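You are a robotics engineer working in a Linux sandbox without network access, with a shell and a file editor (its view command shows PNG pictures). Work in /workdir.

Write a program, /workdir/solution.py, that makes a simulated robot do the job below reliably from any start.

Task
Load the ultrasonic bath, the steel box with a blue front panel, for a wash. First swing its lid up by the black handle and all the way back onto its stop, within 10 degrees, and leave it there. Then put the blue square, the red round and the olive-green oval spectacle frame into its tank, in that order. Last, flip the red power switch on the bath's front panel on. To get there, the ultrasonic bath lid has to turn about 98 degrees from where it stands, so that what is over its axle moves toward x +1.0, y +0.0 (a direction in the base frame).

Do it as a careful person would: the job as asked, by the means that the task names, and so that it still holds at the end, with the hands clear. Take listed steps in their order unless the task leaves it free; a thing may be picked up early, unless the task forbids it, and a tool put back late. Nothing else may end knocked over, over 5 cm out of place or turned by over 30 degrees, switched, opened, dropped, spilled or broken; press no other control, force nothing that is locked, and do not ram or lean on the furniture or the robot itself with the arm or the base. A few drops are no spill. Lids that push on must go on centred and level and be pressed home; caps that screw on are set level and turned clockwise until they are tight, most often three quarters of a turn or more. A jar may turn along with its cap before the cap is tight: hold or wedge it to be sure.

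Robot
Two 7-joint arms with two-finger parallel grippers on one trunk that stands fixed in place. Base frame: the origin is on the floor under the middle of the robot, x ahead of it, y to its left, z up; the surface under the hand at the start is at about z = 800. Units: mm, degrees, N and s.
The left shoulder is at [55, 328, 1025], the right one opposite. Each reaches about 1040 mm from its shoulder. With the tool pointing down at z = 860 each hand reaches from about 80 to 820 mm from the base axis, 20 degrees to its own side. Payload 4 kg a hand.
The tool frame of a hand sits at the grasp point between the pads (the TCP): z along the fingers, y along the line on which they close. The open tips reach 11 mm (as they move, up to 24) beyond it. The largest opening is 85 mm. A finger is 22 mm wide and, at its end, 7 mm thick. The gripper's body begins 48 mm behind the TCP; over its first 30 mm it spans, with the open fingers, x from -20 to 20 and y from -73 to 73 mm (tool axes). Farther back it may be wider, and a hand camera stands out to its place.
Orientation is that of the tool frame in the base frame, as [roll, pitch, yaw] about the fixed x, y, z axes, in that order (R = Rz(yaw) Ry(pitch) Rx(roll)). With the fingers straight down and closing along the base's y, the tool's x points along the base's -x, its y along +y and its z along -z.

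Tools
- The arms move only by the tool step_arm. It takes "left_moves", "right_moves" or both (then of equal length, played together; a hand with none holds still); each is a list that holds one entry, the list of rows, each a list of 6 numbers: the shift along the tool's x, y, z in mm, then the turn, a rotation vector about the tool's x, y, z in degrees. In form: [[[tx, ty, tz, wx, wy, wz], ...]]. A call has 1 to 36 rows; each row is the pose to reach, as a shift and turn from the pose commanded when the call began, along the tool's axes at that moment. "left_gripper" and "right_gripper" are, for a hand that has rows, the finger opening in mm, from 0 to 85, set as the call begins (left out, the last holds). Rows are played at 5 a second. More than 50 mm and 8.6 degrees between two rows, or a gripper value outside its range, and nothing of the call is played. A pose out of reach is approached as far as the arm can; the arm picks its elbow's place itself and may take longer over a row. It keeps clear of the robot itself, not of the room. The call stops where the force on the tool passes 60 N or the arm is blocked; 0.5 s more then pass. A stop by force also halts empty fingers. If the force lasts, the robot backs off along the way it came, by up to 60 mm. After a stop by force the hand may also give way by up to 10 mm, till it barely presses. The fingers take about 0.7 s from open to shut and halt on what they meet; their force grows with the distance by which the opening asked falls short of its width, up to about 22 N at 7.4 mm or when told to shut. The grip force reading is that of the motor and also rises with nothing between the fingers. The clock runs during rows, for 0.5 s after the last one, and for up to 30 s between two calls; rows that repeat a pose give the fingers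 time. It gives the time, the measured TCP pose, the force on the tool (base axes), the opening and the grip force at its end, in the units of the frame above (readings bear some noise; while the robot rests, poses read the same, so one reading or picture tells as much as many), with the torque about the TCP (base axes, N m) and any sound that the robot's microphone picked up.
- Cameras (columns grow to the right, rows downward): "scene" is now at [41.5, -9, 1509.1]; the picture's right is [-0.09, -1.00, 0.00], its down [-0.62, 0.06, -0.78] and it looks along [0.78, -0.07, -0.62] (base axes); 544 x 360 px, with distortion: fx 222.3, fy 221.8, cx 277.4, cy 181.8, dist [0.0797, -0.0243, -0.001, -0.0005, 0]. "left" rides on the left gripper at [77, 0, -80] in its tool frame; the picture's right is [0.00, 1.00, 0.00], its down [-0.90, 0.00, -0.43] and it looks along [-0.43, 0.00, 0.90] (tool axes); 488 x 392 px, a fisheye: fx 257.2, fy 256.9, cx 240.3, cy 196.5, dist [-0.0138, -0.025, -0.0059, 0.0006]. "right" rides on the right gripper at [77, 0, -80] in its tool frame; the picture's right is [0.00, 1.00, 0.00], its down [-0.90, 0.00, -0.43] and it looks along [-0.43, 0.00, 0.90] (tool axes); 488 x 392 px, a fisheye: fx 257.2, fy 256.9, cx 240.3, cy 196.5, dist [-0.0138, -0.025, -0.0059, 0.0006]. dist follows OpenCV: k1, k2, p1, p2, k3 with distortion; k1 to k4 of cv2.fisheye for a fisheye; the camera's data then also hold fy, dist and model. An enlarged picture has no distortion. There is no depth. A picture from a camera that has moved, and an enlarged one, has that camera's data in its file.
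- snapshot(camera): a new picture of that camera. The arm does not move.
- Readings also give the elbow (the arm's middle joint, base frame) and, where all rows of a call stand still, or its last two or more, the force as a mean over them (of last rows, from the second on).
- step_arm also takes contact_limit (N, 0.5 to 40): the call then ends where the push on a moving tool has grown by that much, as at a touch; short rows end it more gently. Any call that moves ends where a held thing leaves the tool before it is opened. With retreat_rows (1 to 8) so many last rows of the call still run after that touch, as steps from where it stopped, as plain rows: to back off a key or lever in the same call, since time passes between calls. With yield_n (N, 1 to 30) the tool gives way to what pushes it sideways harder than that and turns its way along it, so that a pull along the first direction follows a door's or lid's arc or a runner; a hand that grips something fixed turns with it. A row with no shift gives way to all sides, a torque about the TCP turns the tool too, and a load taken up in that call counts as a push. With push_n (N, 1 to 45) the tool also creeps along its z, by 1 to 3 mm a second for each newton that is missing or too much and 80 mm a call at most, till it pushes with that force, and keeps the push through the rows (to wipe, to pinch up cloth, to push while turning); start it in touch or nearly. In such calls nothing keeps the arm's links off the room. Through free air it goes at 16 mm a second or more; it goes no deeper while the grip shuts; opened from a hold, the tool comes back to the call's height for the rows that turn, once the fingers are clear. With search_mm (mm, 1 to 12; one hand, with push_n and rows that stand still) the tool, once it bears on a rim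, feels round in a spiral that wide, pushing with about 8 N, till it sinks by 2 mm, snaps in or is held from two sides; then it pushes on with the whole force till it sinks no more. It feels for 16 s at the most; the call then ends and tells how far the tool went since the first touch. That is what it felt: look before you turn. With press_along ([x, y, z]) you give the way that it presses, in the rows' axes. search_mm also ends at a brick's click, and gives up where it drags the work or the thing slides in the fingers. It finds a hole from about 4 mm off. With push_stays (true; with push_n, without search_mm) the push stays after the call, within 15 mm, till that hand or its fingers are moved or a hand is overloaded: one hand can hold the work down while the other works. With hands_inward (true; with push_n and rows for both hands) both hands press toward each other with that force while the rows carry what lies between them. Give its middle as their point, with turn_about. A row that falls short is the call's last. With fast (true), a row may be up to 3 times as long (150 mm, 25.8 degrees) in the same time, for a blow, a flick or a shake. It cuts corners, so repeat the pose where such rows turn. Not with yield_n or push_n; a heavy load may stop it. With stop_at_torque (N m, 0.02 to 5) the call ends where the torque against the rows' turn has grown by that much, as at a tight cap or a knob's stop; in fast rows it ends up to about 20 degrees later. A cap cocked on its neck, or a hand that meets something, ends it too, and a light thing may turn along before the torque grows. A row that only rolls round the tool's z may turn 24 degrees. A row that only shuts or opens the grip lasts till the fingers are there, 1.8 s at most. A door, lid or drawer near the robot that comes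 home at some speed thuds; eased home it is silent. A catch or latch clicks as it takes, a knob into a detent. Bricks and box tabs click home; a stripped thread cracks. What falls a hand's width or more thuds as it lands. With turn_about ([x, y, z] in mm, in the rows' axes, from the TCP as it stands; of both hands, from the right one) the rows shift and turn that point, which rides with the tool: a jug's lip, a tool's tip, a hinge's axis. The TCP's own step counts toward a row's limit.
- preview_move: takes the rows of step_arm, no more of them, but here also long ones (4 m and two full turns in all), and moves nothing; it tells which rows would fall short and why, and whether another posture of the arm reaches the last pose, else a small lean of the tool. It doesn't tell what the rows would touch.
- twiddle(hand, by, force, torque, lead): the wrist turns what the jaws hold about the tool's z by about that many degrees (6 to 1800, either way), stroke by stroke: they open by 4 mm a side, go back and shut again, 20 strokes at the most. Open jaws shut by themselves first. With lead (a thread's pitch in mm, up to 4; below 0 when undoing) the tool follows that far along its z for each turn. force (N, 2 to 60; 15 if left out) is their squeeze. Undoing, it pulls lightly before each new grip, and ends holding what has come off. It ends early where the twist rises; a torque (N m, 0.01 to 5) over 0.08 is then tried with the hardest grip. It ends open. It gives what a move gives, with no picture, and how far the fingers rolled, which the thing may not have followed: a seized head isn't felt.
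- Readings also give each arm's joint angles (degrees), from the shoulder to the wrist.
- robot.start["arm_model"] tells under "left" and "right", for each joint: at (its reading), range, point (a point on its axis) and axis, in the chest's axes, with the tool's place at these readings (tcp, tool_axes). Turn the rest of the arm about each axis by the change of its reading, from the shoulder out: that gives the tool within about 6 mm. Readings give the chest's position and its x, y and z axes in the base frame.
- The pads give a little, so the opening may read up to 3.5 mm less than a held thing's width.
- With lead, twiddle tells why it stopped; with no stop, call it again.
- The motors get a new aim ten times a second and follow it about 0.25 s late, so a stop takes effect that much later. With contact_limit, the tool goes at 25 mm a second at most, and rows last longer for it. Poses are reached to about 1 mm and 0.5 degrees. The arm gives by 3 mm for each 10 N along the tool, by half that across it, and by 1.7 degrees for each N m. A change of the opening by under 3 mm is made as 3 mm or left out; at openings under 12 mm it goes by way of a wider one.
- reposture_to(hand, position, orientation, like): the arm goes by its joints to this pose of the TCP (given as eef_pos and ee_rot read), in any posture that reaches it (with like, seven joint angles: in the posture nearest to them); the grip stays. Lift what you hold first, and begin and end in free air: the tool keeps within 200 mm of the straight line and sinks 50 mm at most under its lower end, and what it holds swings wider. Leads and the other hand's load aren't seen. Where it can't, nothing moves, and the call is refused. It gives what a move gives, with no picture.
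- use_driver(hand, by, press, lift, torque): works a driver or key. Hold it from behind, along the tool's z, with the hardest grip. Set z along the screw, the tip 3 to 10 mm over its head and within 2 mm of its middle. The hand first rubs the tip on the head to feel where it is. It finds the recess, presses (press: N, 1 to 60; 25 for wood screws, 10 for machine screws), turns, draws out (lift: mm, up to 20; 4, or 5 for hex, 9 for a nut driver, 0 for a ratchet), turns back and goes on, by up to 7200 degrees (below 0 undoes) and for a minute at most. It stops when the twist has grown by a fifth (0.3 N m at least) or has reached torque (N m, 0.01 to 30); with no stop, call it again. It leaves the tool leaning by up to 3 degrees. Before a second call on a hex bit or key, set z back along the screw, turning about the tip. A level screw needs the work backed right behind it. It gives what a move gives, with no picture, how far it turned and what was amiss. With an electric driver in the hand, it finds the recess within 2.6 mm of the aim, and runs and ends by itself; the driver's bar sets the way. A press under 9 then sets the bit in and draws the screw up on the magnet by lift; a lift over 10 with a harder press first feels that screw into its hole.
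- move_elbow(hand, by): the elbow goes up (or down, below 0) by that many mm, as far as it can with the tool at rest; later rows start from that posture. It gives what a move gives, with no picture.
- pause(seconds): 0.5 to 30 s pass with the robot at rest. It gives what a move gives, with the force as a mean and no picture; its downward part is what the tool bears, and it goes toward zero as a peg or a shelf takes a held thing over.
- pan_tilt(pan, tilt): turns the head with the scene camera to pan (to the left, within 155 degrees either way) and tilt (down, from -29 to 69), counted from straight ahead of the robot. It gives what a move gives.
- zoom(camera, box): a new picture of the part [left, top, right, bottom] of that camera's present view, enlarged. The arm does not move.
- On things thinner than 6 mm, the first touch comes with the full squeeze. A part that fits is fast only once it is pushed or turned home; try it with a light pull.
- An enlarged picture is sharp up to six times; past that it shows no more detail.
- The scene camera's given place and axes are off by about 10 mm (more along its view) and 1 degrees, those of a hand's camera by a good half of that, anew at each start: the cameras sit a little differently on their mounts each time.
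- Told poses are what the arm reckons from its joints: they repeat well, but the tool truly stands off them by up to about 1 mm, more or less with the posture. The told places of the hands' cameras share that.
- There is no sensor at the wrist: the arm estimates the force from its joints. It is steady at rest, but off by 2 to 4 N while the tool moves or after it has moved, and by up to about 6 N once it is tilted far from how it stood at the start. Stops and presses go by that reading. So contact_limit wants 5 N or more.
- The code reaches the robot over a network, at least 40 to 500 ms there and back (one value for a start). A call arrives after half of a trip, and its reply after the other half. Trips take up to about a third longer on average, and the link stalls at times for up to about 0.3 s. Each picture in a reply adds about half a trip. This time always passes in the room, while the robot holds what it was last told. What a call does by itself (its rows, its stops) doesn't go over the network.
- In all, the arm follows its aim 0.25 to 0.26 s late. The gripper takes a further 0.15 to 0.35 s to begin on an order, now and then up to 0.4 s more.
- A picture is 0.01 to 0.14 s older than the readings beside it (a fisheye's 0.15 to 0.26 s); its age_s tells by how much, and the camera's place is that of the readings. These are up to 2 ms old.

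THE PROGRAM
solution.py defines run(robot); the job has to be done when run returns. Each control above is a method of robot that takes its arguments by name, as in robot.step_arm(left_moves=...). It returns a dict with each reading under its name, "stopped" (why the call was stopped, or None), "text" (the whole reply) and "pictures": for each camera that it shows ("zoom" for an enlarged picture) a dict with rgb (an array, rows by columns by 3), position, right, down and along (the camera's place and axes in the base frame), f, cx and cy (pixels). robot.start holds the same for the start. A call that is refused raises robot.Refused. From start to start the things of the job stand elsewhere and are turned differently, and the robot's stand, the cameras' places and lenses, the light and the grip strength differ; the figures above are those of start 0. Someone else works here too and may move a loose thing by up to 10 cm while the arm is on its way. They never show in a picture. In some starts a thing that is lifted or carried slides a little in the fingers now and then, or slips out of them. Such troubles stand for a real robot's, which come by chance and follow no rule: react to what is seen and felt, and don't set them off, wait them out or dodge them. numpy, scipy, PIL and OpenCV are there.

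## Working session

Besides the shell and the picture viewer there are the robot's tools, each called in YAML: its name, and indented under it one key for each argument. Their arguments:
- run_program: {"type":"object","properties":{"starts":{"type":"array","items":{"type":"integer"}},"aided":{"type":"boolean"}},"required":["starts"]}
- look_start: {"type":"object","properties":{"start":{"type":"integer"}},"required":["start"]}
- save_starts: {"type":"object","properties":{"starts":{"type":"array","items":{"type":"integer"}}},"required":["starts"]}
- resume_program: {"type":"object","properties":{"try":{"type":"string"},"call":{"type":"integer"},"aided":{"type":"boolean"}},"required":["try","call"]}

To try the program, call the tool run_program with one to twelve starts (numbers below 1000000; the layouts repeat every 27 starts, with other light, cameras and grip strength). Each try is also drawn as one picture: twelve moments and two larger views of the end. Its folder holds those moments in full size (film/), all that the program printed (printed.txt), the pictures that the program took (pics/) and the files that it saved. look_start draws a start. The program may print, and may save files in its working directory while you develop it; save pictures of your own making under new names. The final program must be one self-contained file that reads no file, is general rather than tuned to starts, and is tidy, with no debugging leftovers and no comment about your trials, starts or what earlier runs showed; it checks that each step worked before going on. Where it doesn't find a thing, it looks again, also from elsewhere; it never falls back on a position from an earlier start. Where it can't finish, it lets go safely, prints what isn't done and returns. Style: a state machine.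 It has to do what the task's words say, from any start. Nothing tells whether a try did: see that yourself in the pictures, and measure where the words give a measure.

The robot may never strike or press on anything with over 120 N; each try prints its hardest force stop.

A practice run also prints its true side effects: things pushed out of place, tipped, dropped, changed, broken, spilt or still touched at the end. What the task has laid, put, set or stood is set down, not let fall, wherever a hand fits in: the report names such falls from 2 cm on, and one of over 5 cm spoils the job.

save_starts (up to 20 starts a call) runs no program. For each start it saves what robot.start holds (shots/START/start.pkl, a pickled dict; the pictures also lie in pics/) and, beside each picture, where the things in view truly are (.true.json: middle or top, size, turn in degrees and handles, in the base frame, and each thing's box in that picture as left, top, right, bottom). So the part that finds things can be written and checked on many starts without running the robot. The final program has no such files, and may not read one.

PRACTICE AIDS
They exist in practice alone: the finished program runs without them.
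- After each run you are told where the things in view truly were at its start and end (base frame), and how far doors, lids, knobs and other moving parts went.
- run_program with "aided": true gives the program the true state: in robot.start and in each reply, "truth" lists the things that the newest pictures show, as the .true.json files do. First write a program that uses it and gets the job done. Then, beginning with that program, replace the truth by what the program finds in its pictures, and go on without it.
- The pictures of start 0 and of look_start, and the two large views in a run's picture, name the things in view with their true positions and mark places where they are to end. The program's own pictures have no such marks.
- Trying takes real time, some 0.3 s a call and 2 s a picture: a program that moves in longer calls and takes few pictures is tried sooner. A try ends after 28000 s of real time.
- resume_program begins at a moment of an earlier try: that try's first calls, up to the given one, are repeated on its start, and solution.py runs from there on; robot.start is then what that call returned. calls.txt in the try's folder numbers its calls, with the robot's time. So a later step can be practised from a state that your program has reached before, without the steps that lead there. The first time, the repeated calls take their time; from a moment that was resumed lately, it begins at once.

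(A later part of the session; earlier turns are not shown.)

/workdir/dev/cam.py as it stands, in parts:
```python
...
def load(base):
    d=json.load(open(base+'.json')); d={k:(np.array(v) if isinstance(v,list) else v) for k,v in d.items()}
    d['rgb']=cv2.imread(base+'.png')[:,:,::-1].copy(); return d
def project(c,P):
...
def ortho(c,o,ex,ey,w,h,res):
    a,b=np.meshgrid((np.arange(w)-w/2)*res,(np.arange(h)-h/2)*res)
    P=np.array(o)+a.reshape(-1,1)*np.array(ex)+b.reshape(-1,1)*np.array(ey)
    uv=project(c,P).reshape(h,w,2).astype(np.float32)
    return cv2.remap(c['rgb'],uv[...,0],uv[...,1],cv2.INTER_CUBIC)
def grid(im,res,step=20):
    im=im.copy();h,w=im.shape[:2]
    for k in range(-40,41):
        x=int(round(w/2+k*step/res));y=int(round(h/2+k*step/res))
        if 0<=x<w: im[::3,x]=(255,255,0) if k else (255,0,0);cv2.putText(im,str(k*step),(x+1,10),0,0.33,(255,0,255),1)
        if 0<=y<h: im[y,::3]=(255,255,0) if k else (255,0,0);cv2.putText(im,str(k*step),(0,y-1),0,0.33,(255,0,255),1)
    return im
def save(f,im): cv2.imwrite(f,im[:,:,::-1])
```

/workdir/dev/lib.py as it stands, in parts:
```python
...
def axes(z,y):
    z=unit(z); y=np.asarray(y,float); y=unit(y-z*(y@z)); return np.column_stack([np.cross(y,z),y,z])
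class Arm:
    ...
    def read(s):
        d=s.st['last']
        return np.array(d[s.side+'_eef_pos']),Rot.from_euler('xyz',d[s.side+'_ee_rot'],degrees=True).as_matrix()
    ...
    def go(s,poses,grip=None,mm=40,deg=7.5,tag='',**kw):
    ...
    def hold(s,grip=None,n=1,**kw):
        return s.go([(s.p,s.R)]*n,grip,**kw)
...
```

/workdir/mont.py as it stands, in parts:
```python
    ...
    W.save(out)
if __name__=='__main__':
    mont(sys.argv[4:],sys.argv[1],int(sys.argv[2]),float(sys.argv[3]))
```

View /tmp/m.png

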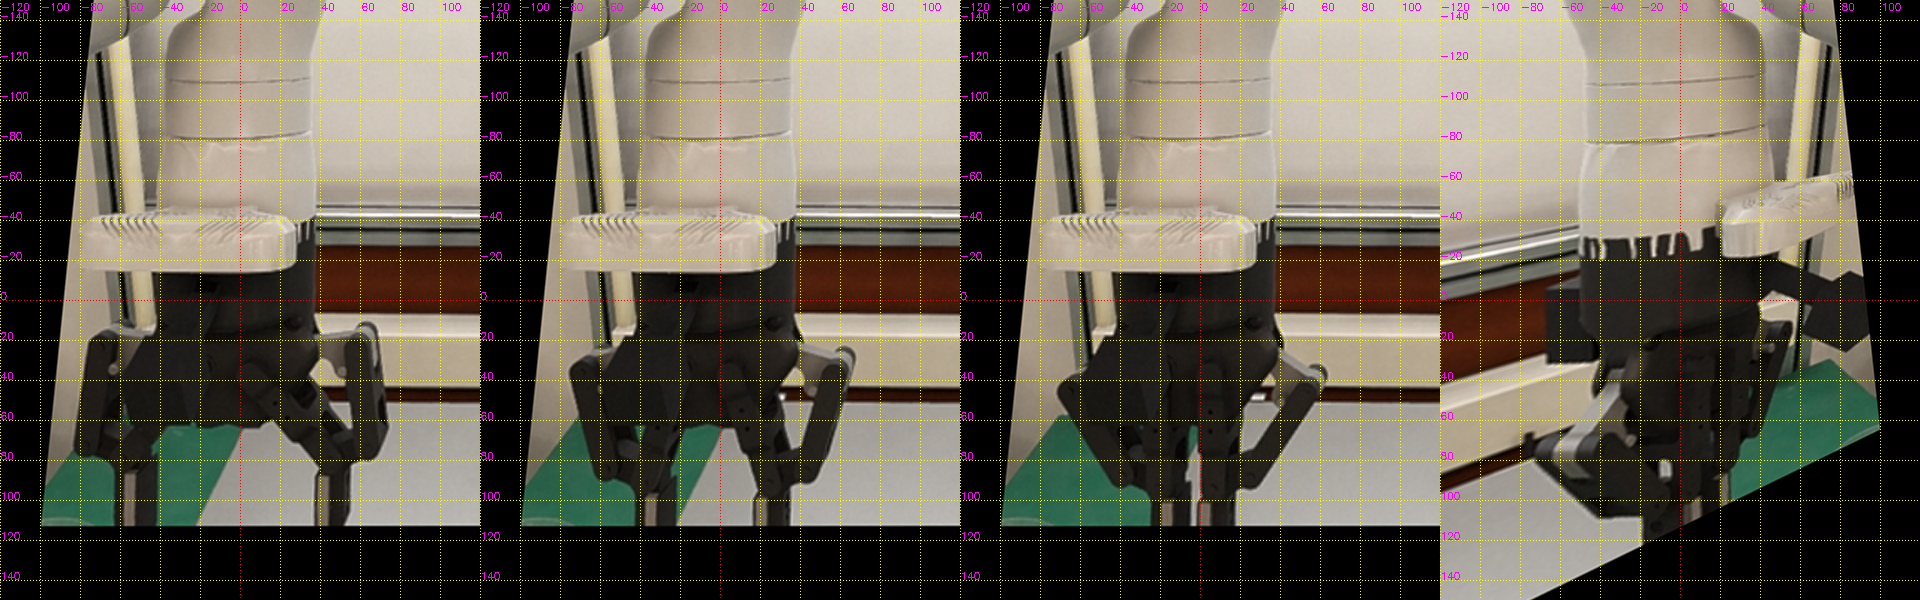

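```bash
cd /workdir; cat > dev/e1.py <<'E'
def run(robot):
    import io,contextlib
    st={'last':robot.start}
    R_=Arm(robot,'right',st);L_=Arm(robot,'left',st)
    out=[]
    with contextlib.redirect_stdout(io.StringIO()):
      robot.pan_tilt(pan=0,tilt=25)
      c=robot.snapshot(camera='scene')['pictures']['scene']
      box=[c['cx']-75,c['cy']-75,c['cx']+75,c['cy']+75]
      p=c['position']+c['along']*560+c['down']*60
      for y,g in [(c['along'],10),(c['right'],30)]:
        Q=axes(c['down'],y)
        R_.go([(p,Q)],grip=g); R_.hold(n=3)
        d=robot.zoom(camera='scene',box=[float(b) for b in box])
        out.append((R_.read(),d['pictures']['zoom']))
    print([o[0] for o in out])
    pickle.dump(out,open('hand.pkl','wb'))
E
cat dev/lib.py dev/e1.py > solution.py
```

```text
(no output)
```

run_program:
  starts: [0]
  aided: true

```text
start 0: the program ran to its end; ended at 10 s after 8 calls; force stops 0; side effects: none; picture: runs/008_start0/film.png
truly, at the start (base frame, mm): ultrasonic bath lid middle [663.0, -100.0, 985.0], turned to -0.0 degrees (shut 0.0, open 98.0); square spectacle frame middle [585.0, 230.0, 825.0], turned -90.0 degrees; round spectacle frame middle [645.0, 230.0, 827.0], turned -90.0 degrees; oval spectacle frame middle [706.0, 230.0, 824.0], turned -90.0 degrees; ultrasonic bath power switch middle [526.0, 35.0, 845.0], turned to -0.0 degrees (shut 0.0, open 20.0); ultrasonic bath start button middle [528.0, -220.0, 856.0], slid to -0.0 (shut 0.0, open 4.0); measuring jug middle [639.0, -420.0, 872.0], turned -90.0 degrees; right temple middle [591.0, 226.0, 830.0], turned to 0.0 degrees (shut 0.0, open 90.0); left temple middle [600.0, 233.0, 830.0], turned to 8.0 degrees (shut 8.0, open 90.0);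 blow-off stand air button middle [635.0, 400.0, 846.0], slid to -0.0 (shut 0.0, open 4.0); unwashed dish middle [619.0, 230.0, 811.0], turned -90.0 degrees; right temple middle [651.0, 226.0, 830.0], turned to 0.0 degrees (shut 0.0, open 90.0); left temple middle [660.0, 233.0, 830.0], turned to 8.0 degrees (shut 8.0, open 90.0); ultrasonic bath timer middle [523.0, -38.0, 847.0], turned to 0.0 degrees (shut 0.0, open 90.0)
truly, at the end (base frame, mm): ultrasonic bath lid middle [663.0, -100.0, 985.0], turned to -0.0 degrees (shut 0.0, open 98.0); square spectacle frame middle [585.0, 230.0, 825.0], turned -90.0 degrees; round spectacle frame middle [645.0, 230.0, 827.0], turned -90.0 degrees; oval spectacle frame middle [706.0, 230.0, 824.0], turned -90.0 degrees; ultrasonic bath power switch middle [526.0, 35.0, 845.0], turned to -0.0 degrees (shut 0.0, open 20.0); ultrasonic bath start button middle [528.0, -220.0, 856.0], slid to -0.0 (shut 0.0, open 4.0); ultrasonic bath timer middle [523.0, -38.0, 847.0], turned to 0.0 degrees (shut 0.0, open 90.0); right temple middle [591.0, 226.0, 830.0], turned to 0.0 degrees (shut 0.0, open 90.0); left temple middle [600.0, 233.0, 830.0], turned to 8.0 degrees (shut 8.0, open 90.0); blow-off stand air button middle [635.0, 400.0, 846.0], slid to -0.0 (shut 0.0, open 4.0); unwashed dish middle [619.0, 230.0, 811.0], turned -90.0 degrees; right temple middle [651.0, 226.0, 830.0], turned to 0.0 degrees (shut 0.0, open 90.0); left temple middle [660.0, 233.0, 830.0], turned to 8.0 degrees (shut 8.0, open 90.0); measuring jug middle [639.0, -420.0, 872.0], turned -90.0 degrees
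truly, parts that move: ultrasonic bath lid turns from 0 (shut) to 98 (open) degrees: -0 at the start, -0 to -0 on the way, -0 at the end; ultrasonic bath power switch turns from 0 (shut) to 20 (open) degrees: -0 at the start, -0 to -0 on the way, -0 at the end; ultrasonic bath start button slides from 0 (shut) to 4 (open) mm: -0 at the start, -0 to -0 on the way, -0 at the end; right temple turns from 0 (shut) to 90 (open) degrees: 0 at the start, 0 to 0 on the way, 0 at the end; left temple turns from 8 (shut) to 90 (open) degrees: 8 at the start, 8 to 8 on the way, 8 at the end; blow-off stand air button slides from 0 (shut) to 4 (open) mm: -0 at the start, -0 to -0 on the way, -0 at the end; right temple turns from 0 (shut) to 90 (open) degrees: 0 at the start, 0 to 0 on the way, 0 at the end; left temple turns from 8 (shut) to 90 (open) degrees: 8 at the start, 8 to 8 on the way, 8 at the end
[(array([ 448.2, -178.9, 1181.5]), array([[-0.7,  0.6, -0.2],
       [ 0.7,  0.7, -0.1],
       [ 0.1, -0.2, -1. ]])), (array([ 447.8, -179.1, 1181.9]), array([[ 0.6,  0.7, -0.2],
       [ 0.7, -0.7, -0.1],
       [-0.2, -0.1, -1. ]]))]
```

```bash
cd /workdir; python3 - <<'E'
import sys;sys.path.insert(0,'dev')
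from cam import *
import pickle,glob
out=pickle.load(open(glob.glob('runs/008_start0/**/hand.pkl',recursive=True)[0],'rb'))
ims=[]
for k,((p,R),c) in enumerate(out):
    ex=R[:,1] if k==1 else R[:,0]
    im=ortho(c,p-80*R[:,2],ex,R[:,2],720,720,0.333)
    im=(255*(im/255.)**0.6).astype(np.uint8)
    ims.append(grid(im,0.333))
save('/tmp/m.png',np.hstack(ims))
E
```

```text
(no output)
```

View /tmp/m.png

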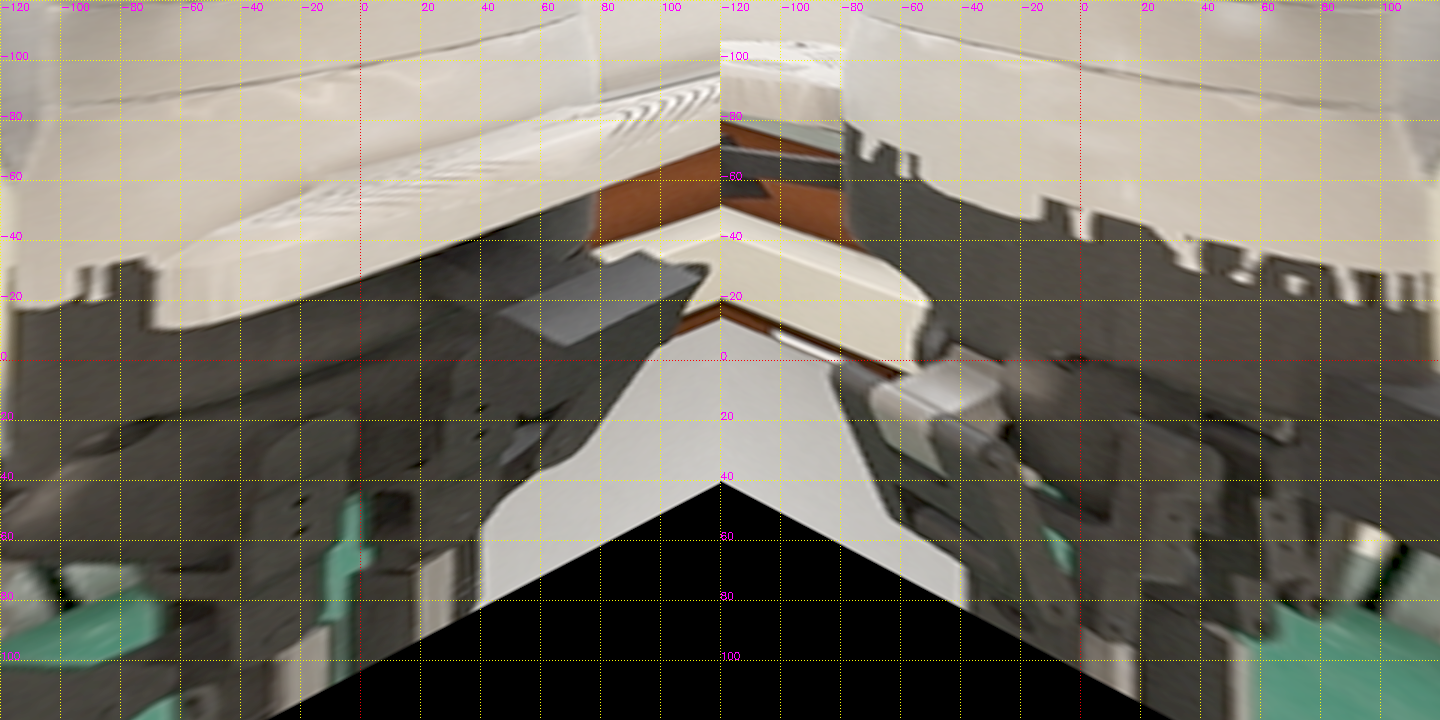

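```bash
cd /workdir; python3 - <<'E'
import sys;sys.path.insert(0,'dev')
from cam import *
from lib import axes
c=load('runs/005_start0/pics/023_zoom')
a=np.radians(55);R=axes([np.cos(a),0,-np.sin(a)],[np.sin(a),0,np.cos(a)]);p=np.array([750.7,-101.2,1244.6])
im=ortho(c,p-80*R[:,2],R[:,0],R[:,2],720,720,0.333)
im=(255*(im/255.)**0.6).astype(np.uint8)
ims=[grid(im,0.333)]
c=load('runs/005_start0/pics/022_right')
ims.append(cv2.resize((255*(c['rgb'][150:392,100:340]/255.)**0.6).astype(np.uint8),(720,720),interpolation=cv2.INTER_CUBIC))
save('/tmp/m.png',np.hstack(ims))
E
```

```text
(no output)
```

View /tmp/m.png

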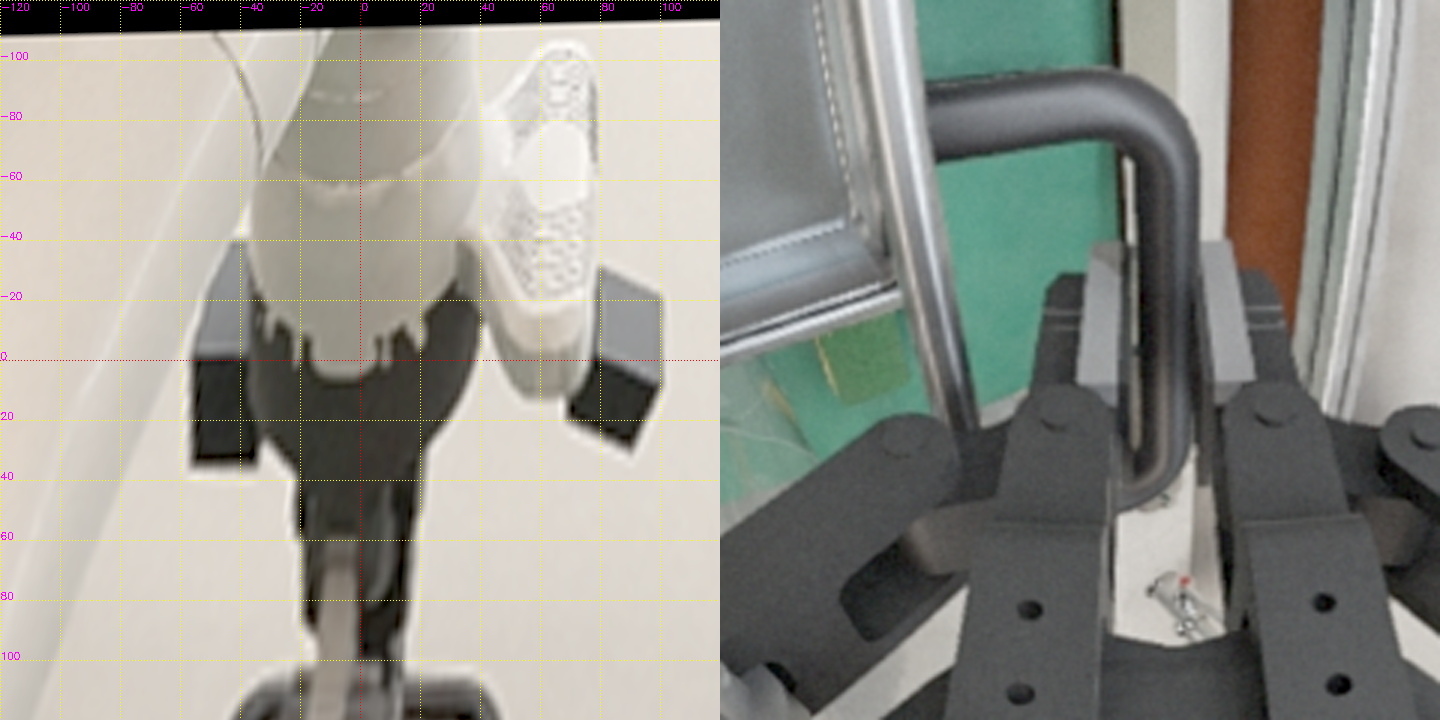

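```bash
cd /workdir; cat > dev/fing0.py <<'E'
import sys;sys.path.insert(0,'dev')
from cam import *
import pickle
from scipy.spatial.transform import Rotation as Rot
rows=[]
for s,side in [(0,'left'),(1,'right'),(4,'left'),(8,'right')]:
    d=pickle.load(open(f'shots/{s}/start.pkl','rb'));c=d['pictures'][side]
    p=np.array(d[side+'_eef_pos']);R=Rot.from_euler('xyz',d[side+'_ee_rot'],degrees=True).as_matrix()
    print(s,side,(R.T@(c['position']-p)).round(2),(R.T@c['along']).round(4),(R.T@c['right']).round(4),d[side+'_grip_width'],c['cx'],c['cy'],c['f'],c['dist'])
    S=4
    im=cv2.resize((255*(c['rgb']/255.)**0.6).astype(np.uint8),None,fx=S,fy=S,interpolation=cv2.INTER_CUBIC)
    w=d[side+'_grip_width']/2
    for sg in(-1,1):
        for a,b in [((11,w,11),(-11,w,11)),((11,w,11),(11,w+7,11)),((11,w,11),(11,w,-26.5)),((-11,w,11),(-11,w,-26.5)),((11,w+7,11),(11,w+7,-26.5)),((11,w,-26.5),(11,w+7,-26.5))]:
            P=np.linspace(a,b,12)*[1,sg,1]
            for u in project(c,P@R.T+p): cv2.circle(im,tuple(((u+.5)*S-.5).round().astype(int)),1,(255,0,0),-1)
    rows.append(np.hstack([im[225*S:345*S,70*S:180*S],im[225*S:345*S,305*S:415*S]]))
save('/tmp/m.png',np.vstack([np.hstack(rows[:2]),np.hstack(rows[2:])]))
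E
python3 dev/fing0.py
```

```text
0 left [ 77.56   0.1  -78.84] [-0.4295  0.001   0.903 ] [-5.0e-04  1.0e+00 -1.3e-03] 85.2 240.3 196.5 257.2 [-0.0138 -0.025  -0.0059  0.0006]
1 right [ 77.16  -0.33 -80.03] [-4.292e-01  2.000e-04  9.032e-01] [ 3.e-04  1.e+00 -0.e+00] 85.2 240.3 196.5 257.2 [-0.0138 -0.025  -0.0059  0.0006]
4 left [ 76.5   0.3 -78.9] [-0.43    0.0017  0.9028] [ 0.0012  1.     -0.0013] 85.1 240.3 196.5 257.2 [-0.0138 -0.025  -0.0059  0.0006]
8 right [ 77.3   0.5 -80. ] [-0.431  -0.0016  0.9024] [-9.0e-04  1.0e+00  1.3e-03] 85.1 240.3 196.5 257.2 [-0.0138 -0.025  -0.0059  0.0006]
```

View /tmp/m.png

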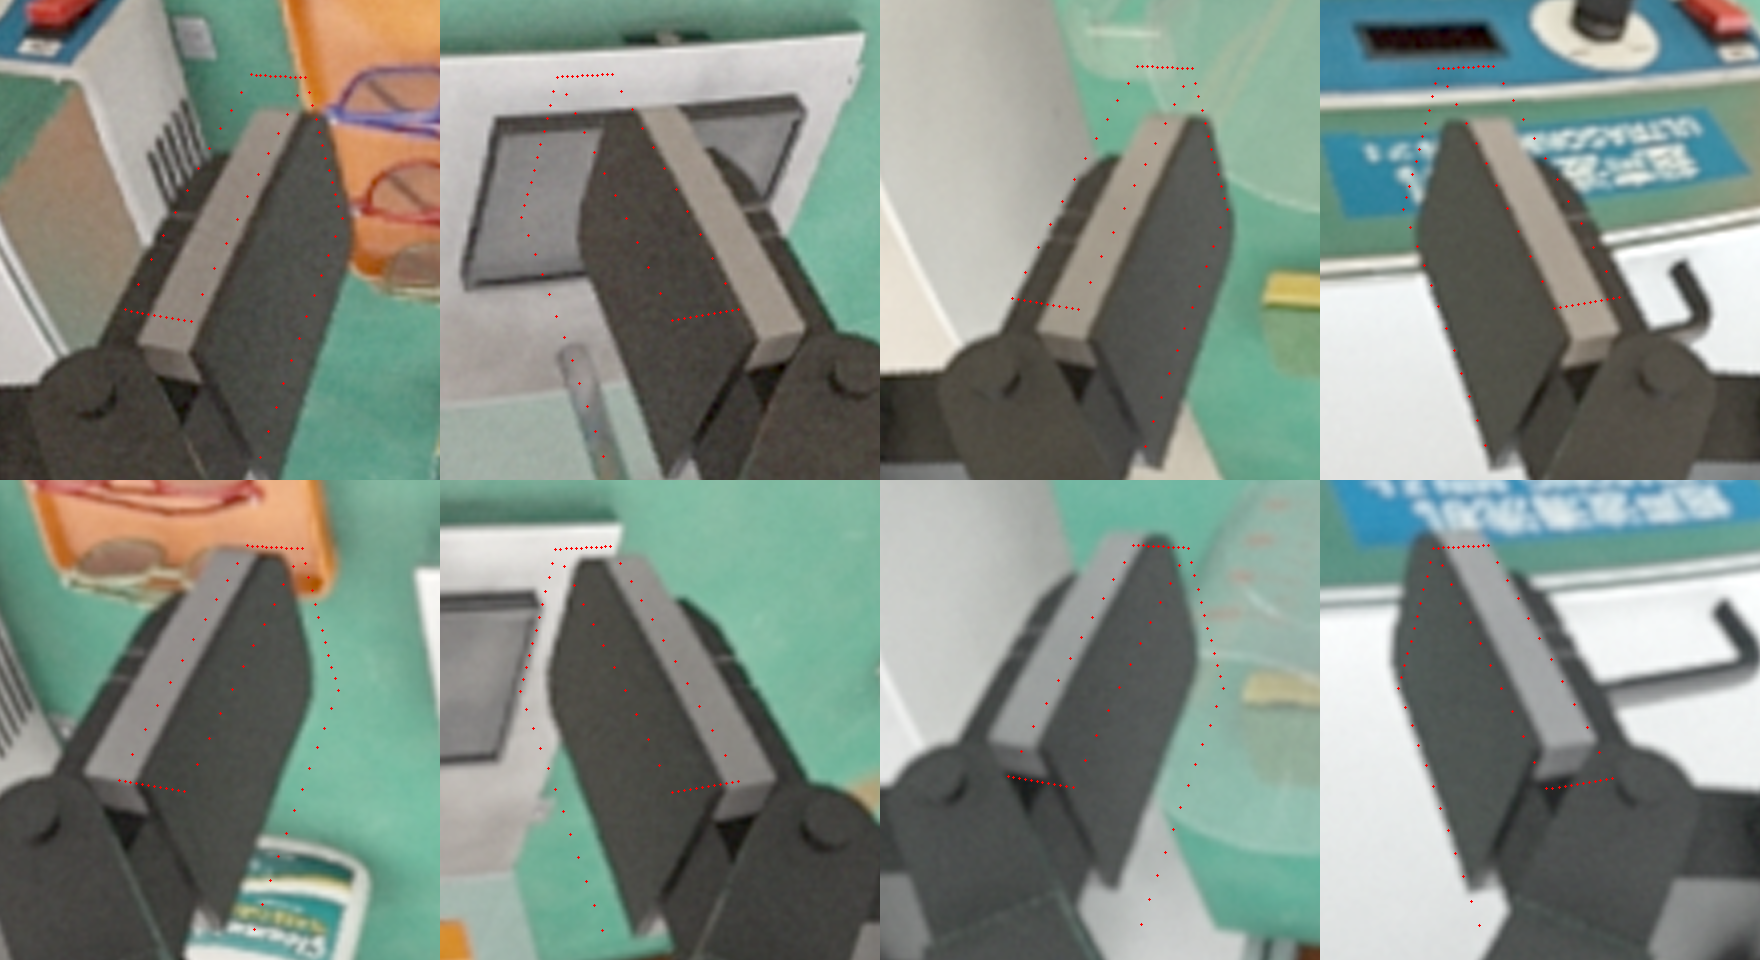

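```bash
cd /workdir; cat > dev/vis.py <<'E'
import itertools
import cv2
import numpy as np
from scipy.optimize import minimize
from scipy.spatial.transform import Rotation


def unit(v):
    v = np.asarray(v, float)
    return v / np.linalg.norm(v, axis=-1, keepdims=True)


def turn(axis, degrees):
    return Rotation.from_rotvec(unit(axis) * degrees, degrees=True).as_matrix()


class View:
    def __init__(self, picture, position=None, axes=None):
        self.picture = picture
        self.rgb = picture["rgb"].astype(np.float32)
        self.position = np.asarray(picture["position"], float) if position is None else position
        self.axes = np.column_stack([picture[k] for k in ("right", "down", "along")]) if axes is None else axes
        self.focal = np.array([picture["f"], picture.get("fy", picture["f"])])
        self.centre = np.array([picture["cx"], picture["cy"]])
        self.model = picture.get("model")
        self.dist = picture.get("dist")

    def project(self, points):
        c = (points - self.position) @ self.axes
        if self.model == "fisheye":
            r = np.maximum(np.hypot(c[..., 0], c[..., 1]), 1e-9)
            t = np.arctan2(r, c[..., 2])
            return c[..., :2] * (t * np.polyval([*self.dist[::-1], 1], t * t) / r)[..., None] * self.focal + self.centre
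        xy = c[..., :2] / np.maximum(c[..., 2:], 1.0)
        if self.model == "radial":
            r2 = np.minimum((xy ** 2).sum(-1, keepdims=True), 3.0)
            xy = xy * (1 + self.dist[0] * r2 + self.dist[1] * r2 ** 2)
        return xy * self.focal + self.centre


def sample(image, uv, outside=np.nan):
    flat = uv.reshape(-1, 2).astype(np.float32)
    pad = -len(flat) % 1000 if len(flat) > 1000 else 0
    grid = np.pad(flat, ((0, pad), (0, 0))).reshape(-1, min(len(flat), 1000), 2)
    out = cv2.remap(image, grid, None, cv2.INTER_LINEAR, borderMode=cv2.BORDER_CONSTANT, borderValue=outside)
    return out.ravel()[:len(flat)].reshape(uv.shape[:-1])


def blur(image, sigma):
    return cv2.GaussianBlur(image, (0, 0), sigma)


def climb(score, x, steps, rounds=5):
    """Pattern search."""
    x = np.array(x, float); steps = np.array(steps, float)
    best = score(x)
    for _ in range(rounds):
        for _ in range(30):
            start = x.copy()
            for i in np.flatnonzero(steps):
                for sign in (1, -1):
                    trial = x.copy(); trial[i] += sign * steps[i]
                    s = score(trial)
                    if s > best:
                        x, best = trial, s
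                        break
            if (x == start).all():
                break
            s = score(2 * x - start)
            if s > best:
                x, best = 2 * x - start, s
        steps /= 2
    return x, best


def edge_fit(image, edges, x0, sigma, reaches, floor):
    """edges(x) gives pixels on the model's edges and pixels just to their bright side."""
    x = np.array(x0, float); sigma = np.array(sigma, float)
    for reach in reaches:
        uv, side = edges(x)
        normal = side
        t = np.arange(-reach - 1, reach + 1.01, 0.25)
        profile = sample(image, uv[:, None] + t[None, :, None] * normal[:, None])
        slope = np.nan_to_num(profile[:, 8:] - profile[:, :-8])
        t = t[4:-4]
        peak = (slope * np.exp(-0.5 * (t / reach) ** 2)).argmax(1)
        near = np.abs(t - t[peak][:, None]) <= 1.5
        mass = np.maximum(slope - 0.6 * (slope * near).max(1, keepdims=True), 0) * near + 1e-9
        offset = (mass * t).sum(1) / mass.sum(1)
        strength = np.clip(slope[np.arange(len(uv)), peak] / floor - 0.5, 0, 1)
        jac = np.column_stack([((edges(x + 0.01 * d)[0] - uv) * normal).sum(1) * 100 for d in np.diag(sigma)])
        step = np.zeros(len(x))
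        for k in range(8):
            weight = strength / (1 + ((offset - jac @ step) / max(0.5, reach / 2 ** k)) ** 2)
            step = np.linalg.solve(jac.T @ (weight[:, None] * jac) + np.eye(len(x)), jac.T @ (weight * offset) - (x - x0) / sigma)
        x = x + step * sigma
    res = offset - jac @ step
    return x, np.mean((np.abs(res) < 1) & (strength > 0.3)), res, strength


def line(a, b, side, n):
    """n points from a to b: (point, point a little further on, point to the bright side)."""
    p = np.linspace(a, b, n)
    return np.stack([p, p + 0.2 * unit(np.subtract(b, a)), p + 0.2 * unit(side)], 1)


def edge_pixels(view, marks):
    uv = view.project(marks)
    along = unit(uv[..., 1, :] - uv[..., 0, :] + 1e-9)
    normal = np.stack([along[..., 1], -along[..., 0]], -1)
    return uv[..., 0, :], normal * np.sign(((uv[..., 2, :] - uv[..., 0, :]) * normal).sum(-1, keepdims=True))
E
cat > dev/fing1.py <<'E'
import sys;sys.path.insert(0,'dev')
from vis import *
import pickle,time
np.set_printoptions(precision=2,suppress=True,linewidth=200)
def tip_reach(w): return 11+np.sqrt(57.5**2-(w/2-5.7)**2)-44.1
def finger_marks(w,g=(0,1.3,7,0)):
    t=tip_reach(w);h=w/2
    m=np.concatenate([line((-11,h+g[0],t-30),(-11,h+g[0],t-2),(0,-1,0),14),
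       line((-9,h+g[0],t),(9,h+g[0],t),(0,0,1),10),
       line((11,h+0.5,t+g[3]),(11,h+2,t+g[3]),(0,0,1),2),
       line((11,h+g[1],t-35),(11,h+g[1],t-3),(0,1,0),14),
       line((11,h+g[2],t-35),(11,h+g[2],t-12),(0,-1,0),10)])
    return np.concatenate([m,m*[1,-1,1]])
POS=np.array([77.,0,-80]); a=np.radians(25.5)
AX=np.column_stack([(0,1,0),(-np.cos(a),0,-np.sin(a)),(-np.sin(a),0,np.cos(a))])
def calib(c,w,g=(0,1.3,7,0)):
    v=View(c,POS,AX); marks=finger_marks(w,g)
    im=np.log(v.rgb.max(2)+10)
    sm=blur(im,1.2)
    grid=np.array(list(itertools.product(np.arange(-12,12.1,1.5),repeat=3)))
    uv,n=edge_pixels(v,marks[None]-grid[:,None,None])
    sc=np.tanh(4*np.nan_to_num(sample(sm,uv+1.5*n)-sample(sm,uv-1.5*n))).mean(1)
    x0=np.r_[grid[sc.argmax()],0,0,0]
    def edges(x):
        v.position=POS+x[:3]; v.axes=AX@Rotation.from_rotvec(x[3:],degrees=True).as_matrix()
        return edge_pixels(v,marks)
    x,q,res,st=edge_fit(blur(im,0.6),edges,x0,[5,5,5,.2,.2,.5],[4,3,2,2],0.1)
    return x,q,res,st,sc.max()
if __name__=='__main__':
  X=[];RS=[]
  for s in range(27):
    d=pickle.load(open(f'shots/{s}/start.pkl','rb'))
    for side in('left','right'):
        t=time.time()
        x,q,res,st,sc=calib(d['pictures'][side],d[side+'_grip_width'])
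        X.append(x);RS.append(res)
        if s<5 or q<0.85: print(s,side,x,'%.2f %.2f %.2f'%(q,sc,time.time()-t))
  print(np.mean(X,0),np.std(X,0));print(np.median(RS,0))
E
python3 dev/fing1.py
```

```text
0 left [-2.01 -4.15  7.61  0.01 -0.   -0.06] 0.92 0.94 0.27
0 right [ 2.35 -2.96 -3.82  0.    0.03  0.45] 0.94 0.97 0.15
1 left [ 5.26  4.58 -5.24 -0.03  0.02 -0.08] 0.92 0.96 0.16
1 right [ 3.72 -1.76  1.91  0.   -0.03 -0.22] 0.97 0.98 0.15
2 left [ 3.21 -1.78 -4.81 -0.04  0.   -0.08] 0.94 0.97 0.15
2 right [ 0.2  -4.02  7.59 -0.02  0.11  0.51] 0.92 0.95 0.15
3 left [-0.37 -5.13 -0.32 -0.01  0.09  0.47] 0.85 0.86 0.15
3 right [ 2.28  1.3  -4.68 -0.04  0.08  0.54] 0.92 0.88 0.15
4 left [-5.88  0.21  6.67  0.   -0.01 -0.19] 0.92 0.94 0.15
4 right [-2.6   4.32  1.88 -0.04  0.05  0.32] 0.83 0.89 0.15
7 right [-2.62  0.72  3.88 -0.02  0.08  0.58] 0.83 0.91 0.15
8 left [-3.93 -0.15 13.92 -0.03  0.07  0.16] 0.84 0.83 0.15
16 right [-8.81  4.41  7.08  0.   -0.06 -0.21] 0.84 0.92 0.15
[-0.26 -0.15  1.34 -0.02  0.03  0.12] [4.36 3.61 6.01 0.02 0.04 0.27]
[-0.44 -0.43 -0.41 -0.4  -0.39 -0.38 -0.41 -0.41 -0.43 -0.32 -0.2  -0.22 -0.21 -0.63 -0.48  0.02  0.14  0.16  0.12  0.18  0.12  0.16  0.03 -1.08 -1.92 -1.92  0.19  0.17  0.15  0.14  0.13  0.11  0.1
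  0.09  0.07  0.04  0.05  0.03  0.02 -0.71  0.55  0.55  0.47  0.5   0.51  0.57  0.44  0.53  0.47  0.79 -0.33 -0.35 -0.34 -0.33 -0.37 -0.39 -0.42 -0.38 -0.45 -0.46 -0.51 -0.56 -0.52 -0.93 -0.78 -0.13
  0.09  0.08  0.11  0.12  0.14  0.14  0.06 -0.92 -1.92 -1.92 -0.07 -0.04 -0.02  0.    0.04  0.05  0.04  0.09  0.09  0.08  0.1   0.13  0.12 -0.29  0.81  0.8   0.72  0.69  0.66  0.6   0.56  0.48  0.47
  0.64]
```

```bash
cd /workdir; cat > dev/kin.py <<'E'
import numpy as np,pickle
from scipy.spatial.transform import Rotation as Rot
from scipy.optimize import least_squares
np.set_printoptions(precision=0,suppress=True,linewidth=200)
M=pickle.load(open('/workdir/shots/0/start.pkl','rb'))['arm_model']
def fk(side,q):
    m=M[side];R=np.eye(3);t=np.array([0,0,1025.]);pts=[]
    for a,p,ax,qi in zip(m['at'],m['point'],m['axis'],q):
        p=np.array(p);pts.append(R@p+t)
        r=Rot.from_rotvec(np.array(ax)/np.linalg.norm(ax)*(qi-a),degrees=True).as_matrix()
        t=t+R@(p-r@p);R=R@r
    return R@np.array(m['tcp'])+t,R@np.array(m['tool_axes']).T,np.array(pts)
def ik(side,p,R,q0,wz=0.002):
    def f(q):
        a,A,pts=fk(side,q)
        return np.r_[a-p,Rot.from_matrix(R.T@A).as_rotvec(degrees=True)*5,wz*(pts[3,2]-1600)]
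    r=least_squares(f,q0);return r.x,np.abs(r.fun[:6]).max()
def axes(z,y):
    z=np.array(z,float);z/=np.linalg.norm(z); y=np.asarray(y,float); y=y-z*(y@z);y/=np.linalg.norm(y); return np.column_stack([np.cross(y,z),y,z])
if __name__=='__main__':
  for side,sg in(('right',-1),('left',1)):
    print(side)
    for p in[(350,330*sg,1100),(350,0,840),(340,230,840),(650,230,840),(665,-100,920),(665,-250,920),(450,400,840)]:
      for y in[(1,0,0),(-1,0,0)]:
        R=axes((0,0,-1),y)
        q0=[0,40,0,80,0,60,0] if side=='right' else [-160,-40,180,80,0,60,0]
        q,e=ik(side,np.array(p),R,q0)
        print(p,'tool x',R[:,0],(q+180)%360-180,'%.0f'%e,fk(side,q)[2][3])
E
python3 dev/kin.py
```

```text
right
(350, -330, 1100) tool x [-0.  1.  0.] [-17.  -3. -16.  99.  -1.  83.  91.] 0 [  38. -329. 1445.]
(350, -330, 1100) tool x [-0. -1. -0.] [-138.    3. -137.   99.    2.   83.  -88.] 0 [  37. -328. 1446.]
(350, 0, 840) tool x [-0.  1.  0.] [ 50.  32.   2. 105.  -2.  43.  43.] 0 [ 209. -161. 1380.]
(350, 0, 840) tool x [-0. -1. -0.] [  50.   32.    2.  105.   -2.   43. -137.] 0 [ 209. -161. 1380.]
(340, 230, 840) tool x [-0.  1.  0.] [64. 53.  2. 60. -2. 66. 28.] 0 [ 211.  -28. 1276.]
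(340, 230, 840) tool x [-0. -1. -0.] [  64.   53.    2.   60.   -2.   66. -152.] 0 [ 211.  -28. 1276.]
(650, 230, 840) tool x [-0.  1.  0.] [  45.   80.  104.    2. -104.   91.   46.] 32 [ 362.  -44. 1090.]
(650, 230, 840) tool x [-0. -1. -0.] [  45.   80.   91.    2.  -91.   91. -133.] 32 [ 362.  -44. 1091.]
(665, -100, 920) tool x [-0.  1.  0.] [22. 53.  3. 46. -2. 81. 70.] 0 [ 375. -210. 1278.]
(665, -100, 920) tool x [-0. -1. -0.] [  22.   53.    3.   46.   -2.   81. -110.] 0 [ 374. -210. 1278.]
(665, -250, 920) tool x [-0.  1.  0.] [ 9. 47.  3. 59. -2. 75. 84.] 0 [ 364. -290. 1313.]
(665, -250, 920) tool x [-0. -1. -0.] [  9.  47.   3.  59.  -2.  75. -96.] 0 [ 364. -290. 1313.]
(450, 400, 840) tool x [-0.  1.  0.] [ 63.  80.  88.   2. -88.  90.  28.] 45 [ 256.   37. 1090.]
(450, 400, 840) tool x [-0. -1. -0.] [  64.   80.   93.    2.  -93.   90. -152.] 45 [ 256.   37. 1090.]
left
(350, 330, 1100) tool x [-0.  1.  0.] [-17.  -3. -16.  99.  -1.  83. -89.] 0 [  38.  329. 1445.]
(350, 330, 1100) tool x [-0. -1. -0.] [-138.    3. -136.   99.    2.   83.   92.] 0 [  38.  328. 1445.]
(350, 0, 840) tool x [-0.  1.  0.] [-136.  -32.  178.  105.    2.   43. -137.] 0 [ 209.  160. 1380.]
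(350, 0, 840) tool x [-0. -1. -0.] [-136.  -32.  178.  105.    2.   43.   43.] 0 [ 209.  160. 1380.]
(340, 230, 840) tool x [-0.  1.  0.] [-168.  -19.  177.  131.    2.   30. -107.] 0 [ 192.  283. 1422.]
(340, 230, 840) tool x [-0. -1. -0.] [-168.  -19.  177.  131.    2.   30.   73.] 0 [ 192.  283. 1422.]
(650, 230, 840) tool x [-0.  1.  0.] [-174.  -50.  178.   69.    2.   62.  -98.] 0 [ 377.  276. 1298.]
(650, 230, 840) tool x [-0. -1. -0.] [-174.  -50.  178.   69.    2.   62.   82.] 0 [ 377.  276. 1298.]
(665, -100, 920) tool x [-0.  1.  0.] [-147.  -74. -167.   -0.  -14.  103. -124.] 14 [ 388.   92. 1138.]
(665, -100, 920) tool x [-0. -1. -0.] [-147.  -74.  167.    0.   12.  102.   57.] 14 [ 388.   92. 1140.]
(665, -250, 920) tool x [-0.  1.  0.] [-138.  -76.  169.    0.   10.   91. -132.] 46 [ 352.   45. 1130.]
(665, -250, 920) tool x [-0. -1. -0.] [-138.  -76.  167.    0.   12.   91.   48.] 46 [ 352.   45. 1130.]
(450, 400, 840) tool x [-0.  1.  0.] [165. -28. 178. 113.   2.  38. -78.] 0 [ 257.  365. 1395.]
(450, 400, 840) tool x [-0. -1. -0.] [165. -28. 178. 113.   2.  38. 102.] 0 [ 257.  365. 1395.]
```

```bash
cd /workdir; sed -i 's/g=(0,1.3,7,0)/g=(0,1.3,6.7,0)/g; /line((11,h+0.5,t+g\[3\])/d; s/np.arange(-12,12.1,1.5)/np.arange(-18,18.1,2)/' dev/fing1.py; cat > dev/meas.py <<'E'
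import sys;sys.path.insert(0,'dev')
from fing1 import *
import cam
from lib import axes
def cal(run,side):
    c=cam.load(f'{run}/pics/000_{side}'); x=calib(c,85.2)[0]; return x
def corrected(c,x):
    c=dict(c);A=np.column_stack([c[k] for k in('right','down','along')]);T=A@AX.T
    c['position']=c['position']+T@x[:3];A=A@Rotation.from_rotvec(x[3:],degrees=True).as_matrix()
    c['right'],c['down'],c['along']=A.T;return c
if __name__=='__main__':
    run='runs/005_start0';x=cal(run,'right');print(x)
    c=corrected(cam.load(run+'/pics/002_right'),x)
    a=cam.grid(cam.ortho(c,(665,-100,988),(0,-1,0),(-1,0,0),760,640,0.5),0.5)
    b=cam.grid(cam.ortho(c,(549,-100,1000),(0,-1,0),(0,0,-1),480,320,0.25),0.25,10)
    d=cam.grid(cam.ortho(c,(549,-100,1020),(0,-1,0),(-1,0,0),480,320,0.25),0.25,10)
    c=corrected(cam.load(run+'/pics/022_right'),x)
    R=turn((0,1,0),73.6);P=np.array([797,-100,988.])
    e=cam.grid(cam.ortho(c,P+R@[-248,0,16],(0,-1,0),R@[0,0,-1],480,320,0.25),0.25,10)
    f=cam.grid(cam.ortho(c,P+R@[-248,0,0],(0,-1,0),R@[-1,0,0],480,320,0.25),0.25,10)
    print('cam in lid frame',R.T@(c['position']-P))
    cam.save('/tmp/m.png',np.hstack([a,np.vstack([b,d]),np.vstack([e,f])]))
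E
python3 dev/meas.py
```

```text
[ 2.2 -2.9 -3.9  0.   0.   0.5]
cam in lid frame [-337.9   78.4   -1.1]
```

View /tmp/m.png

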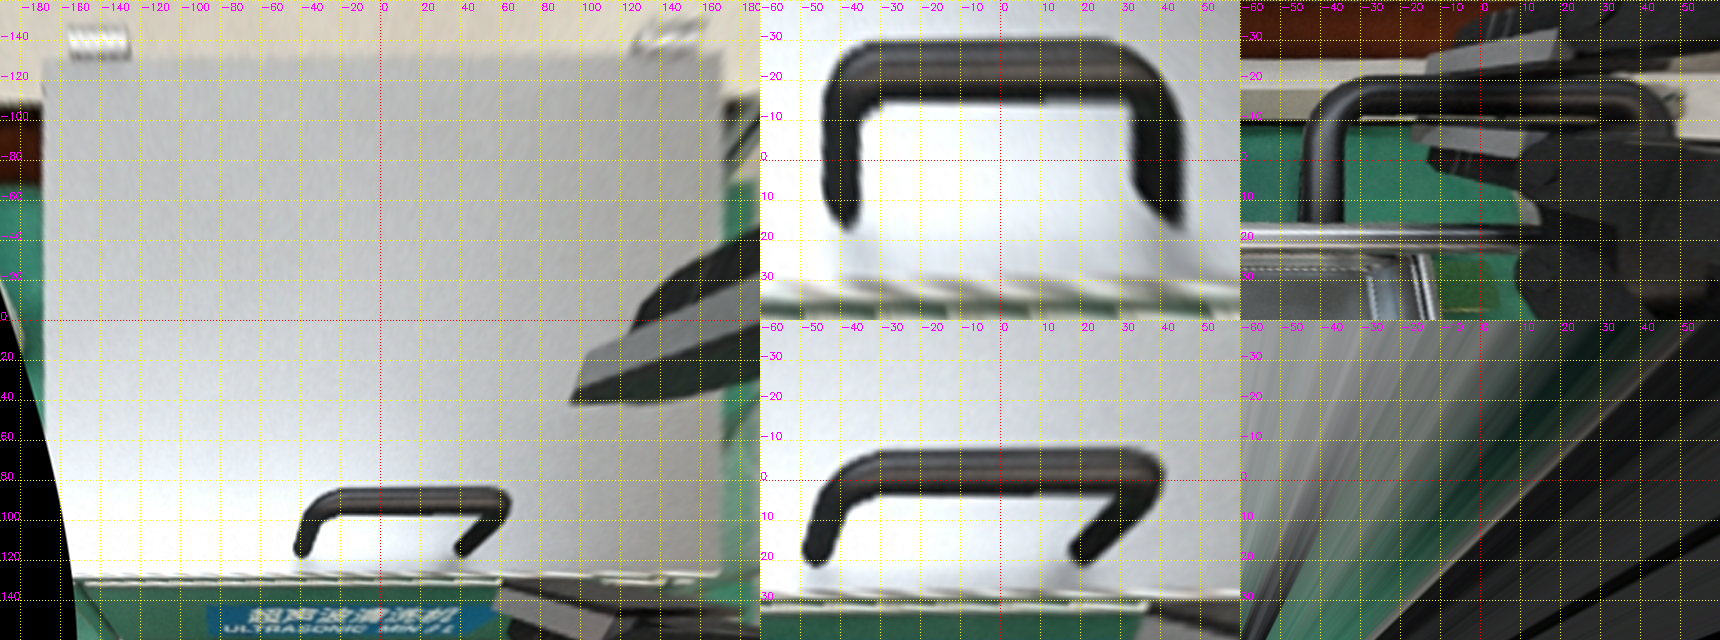

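```bash
cd /workdir; python3 - <<'E'
import sys;sys.path.insert(0,'dev')
from meas import *
run='runs/005_start0';x=cal(run,'right')
c=corrected(cam.load(run+'/pics/002_right'),x)
a=cam.grid(cam.ortho(c,(532,-100,900),(0,-1,0),(0,0,-1),760,440,0.5),0.5)
run='runs/003_start0';x=cal(run,'left');print(x)
c=corrected(cam.load(run+'/pics/004_zoom'),x)
b=np.vstack([cam.grid(cam.ortho(c,(X,230,825),(0,1,0),(0,0,-1),640,260,0.25),0.25,10) for X in(582,642,703)])
c=corrected(cam.load(run+'/pics/007_zoom'),x)
d=cam.grid(cam.ortho(c,(645,230,836),(0,1,0),(-1,0,0),640,780,0.25),0.25,10)
a=np.vstack([a,np.zeros((340,760,3),np.uint8)])
cam.save('/tmp/m.png',np.hstack([a[:,:],b,d]))
E
```

```text
[-2.1 -4.1  7.6  0.  -0.  -0.1]
```

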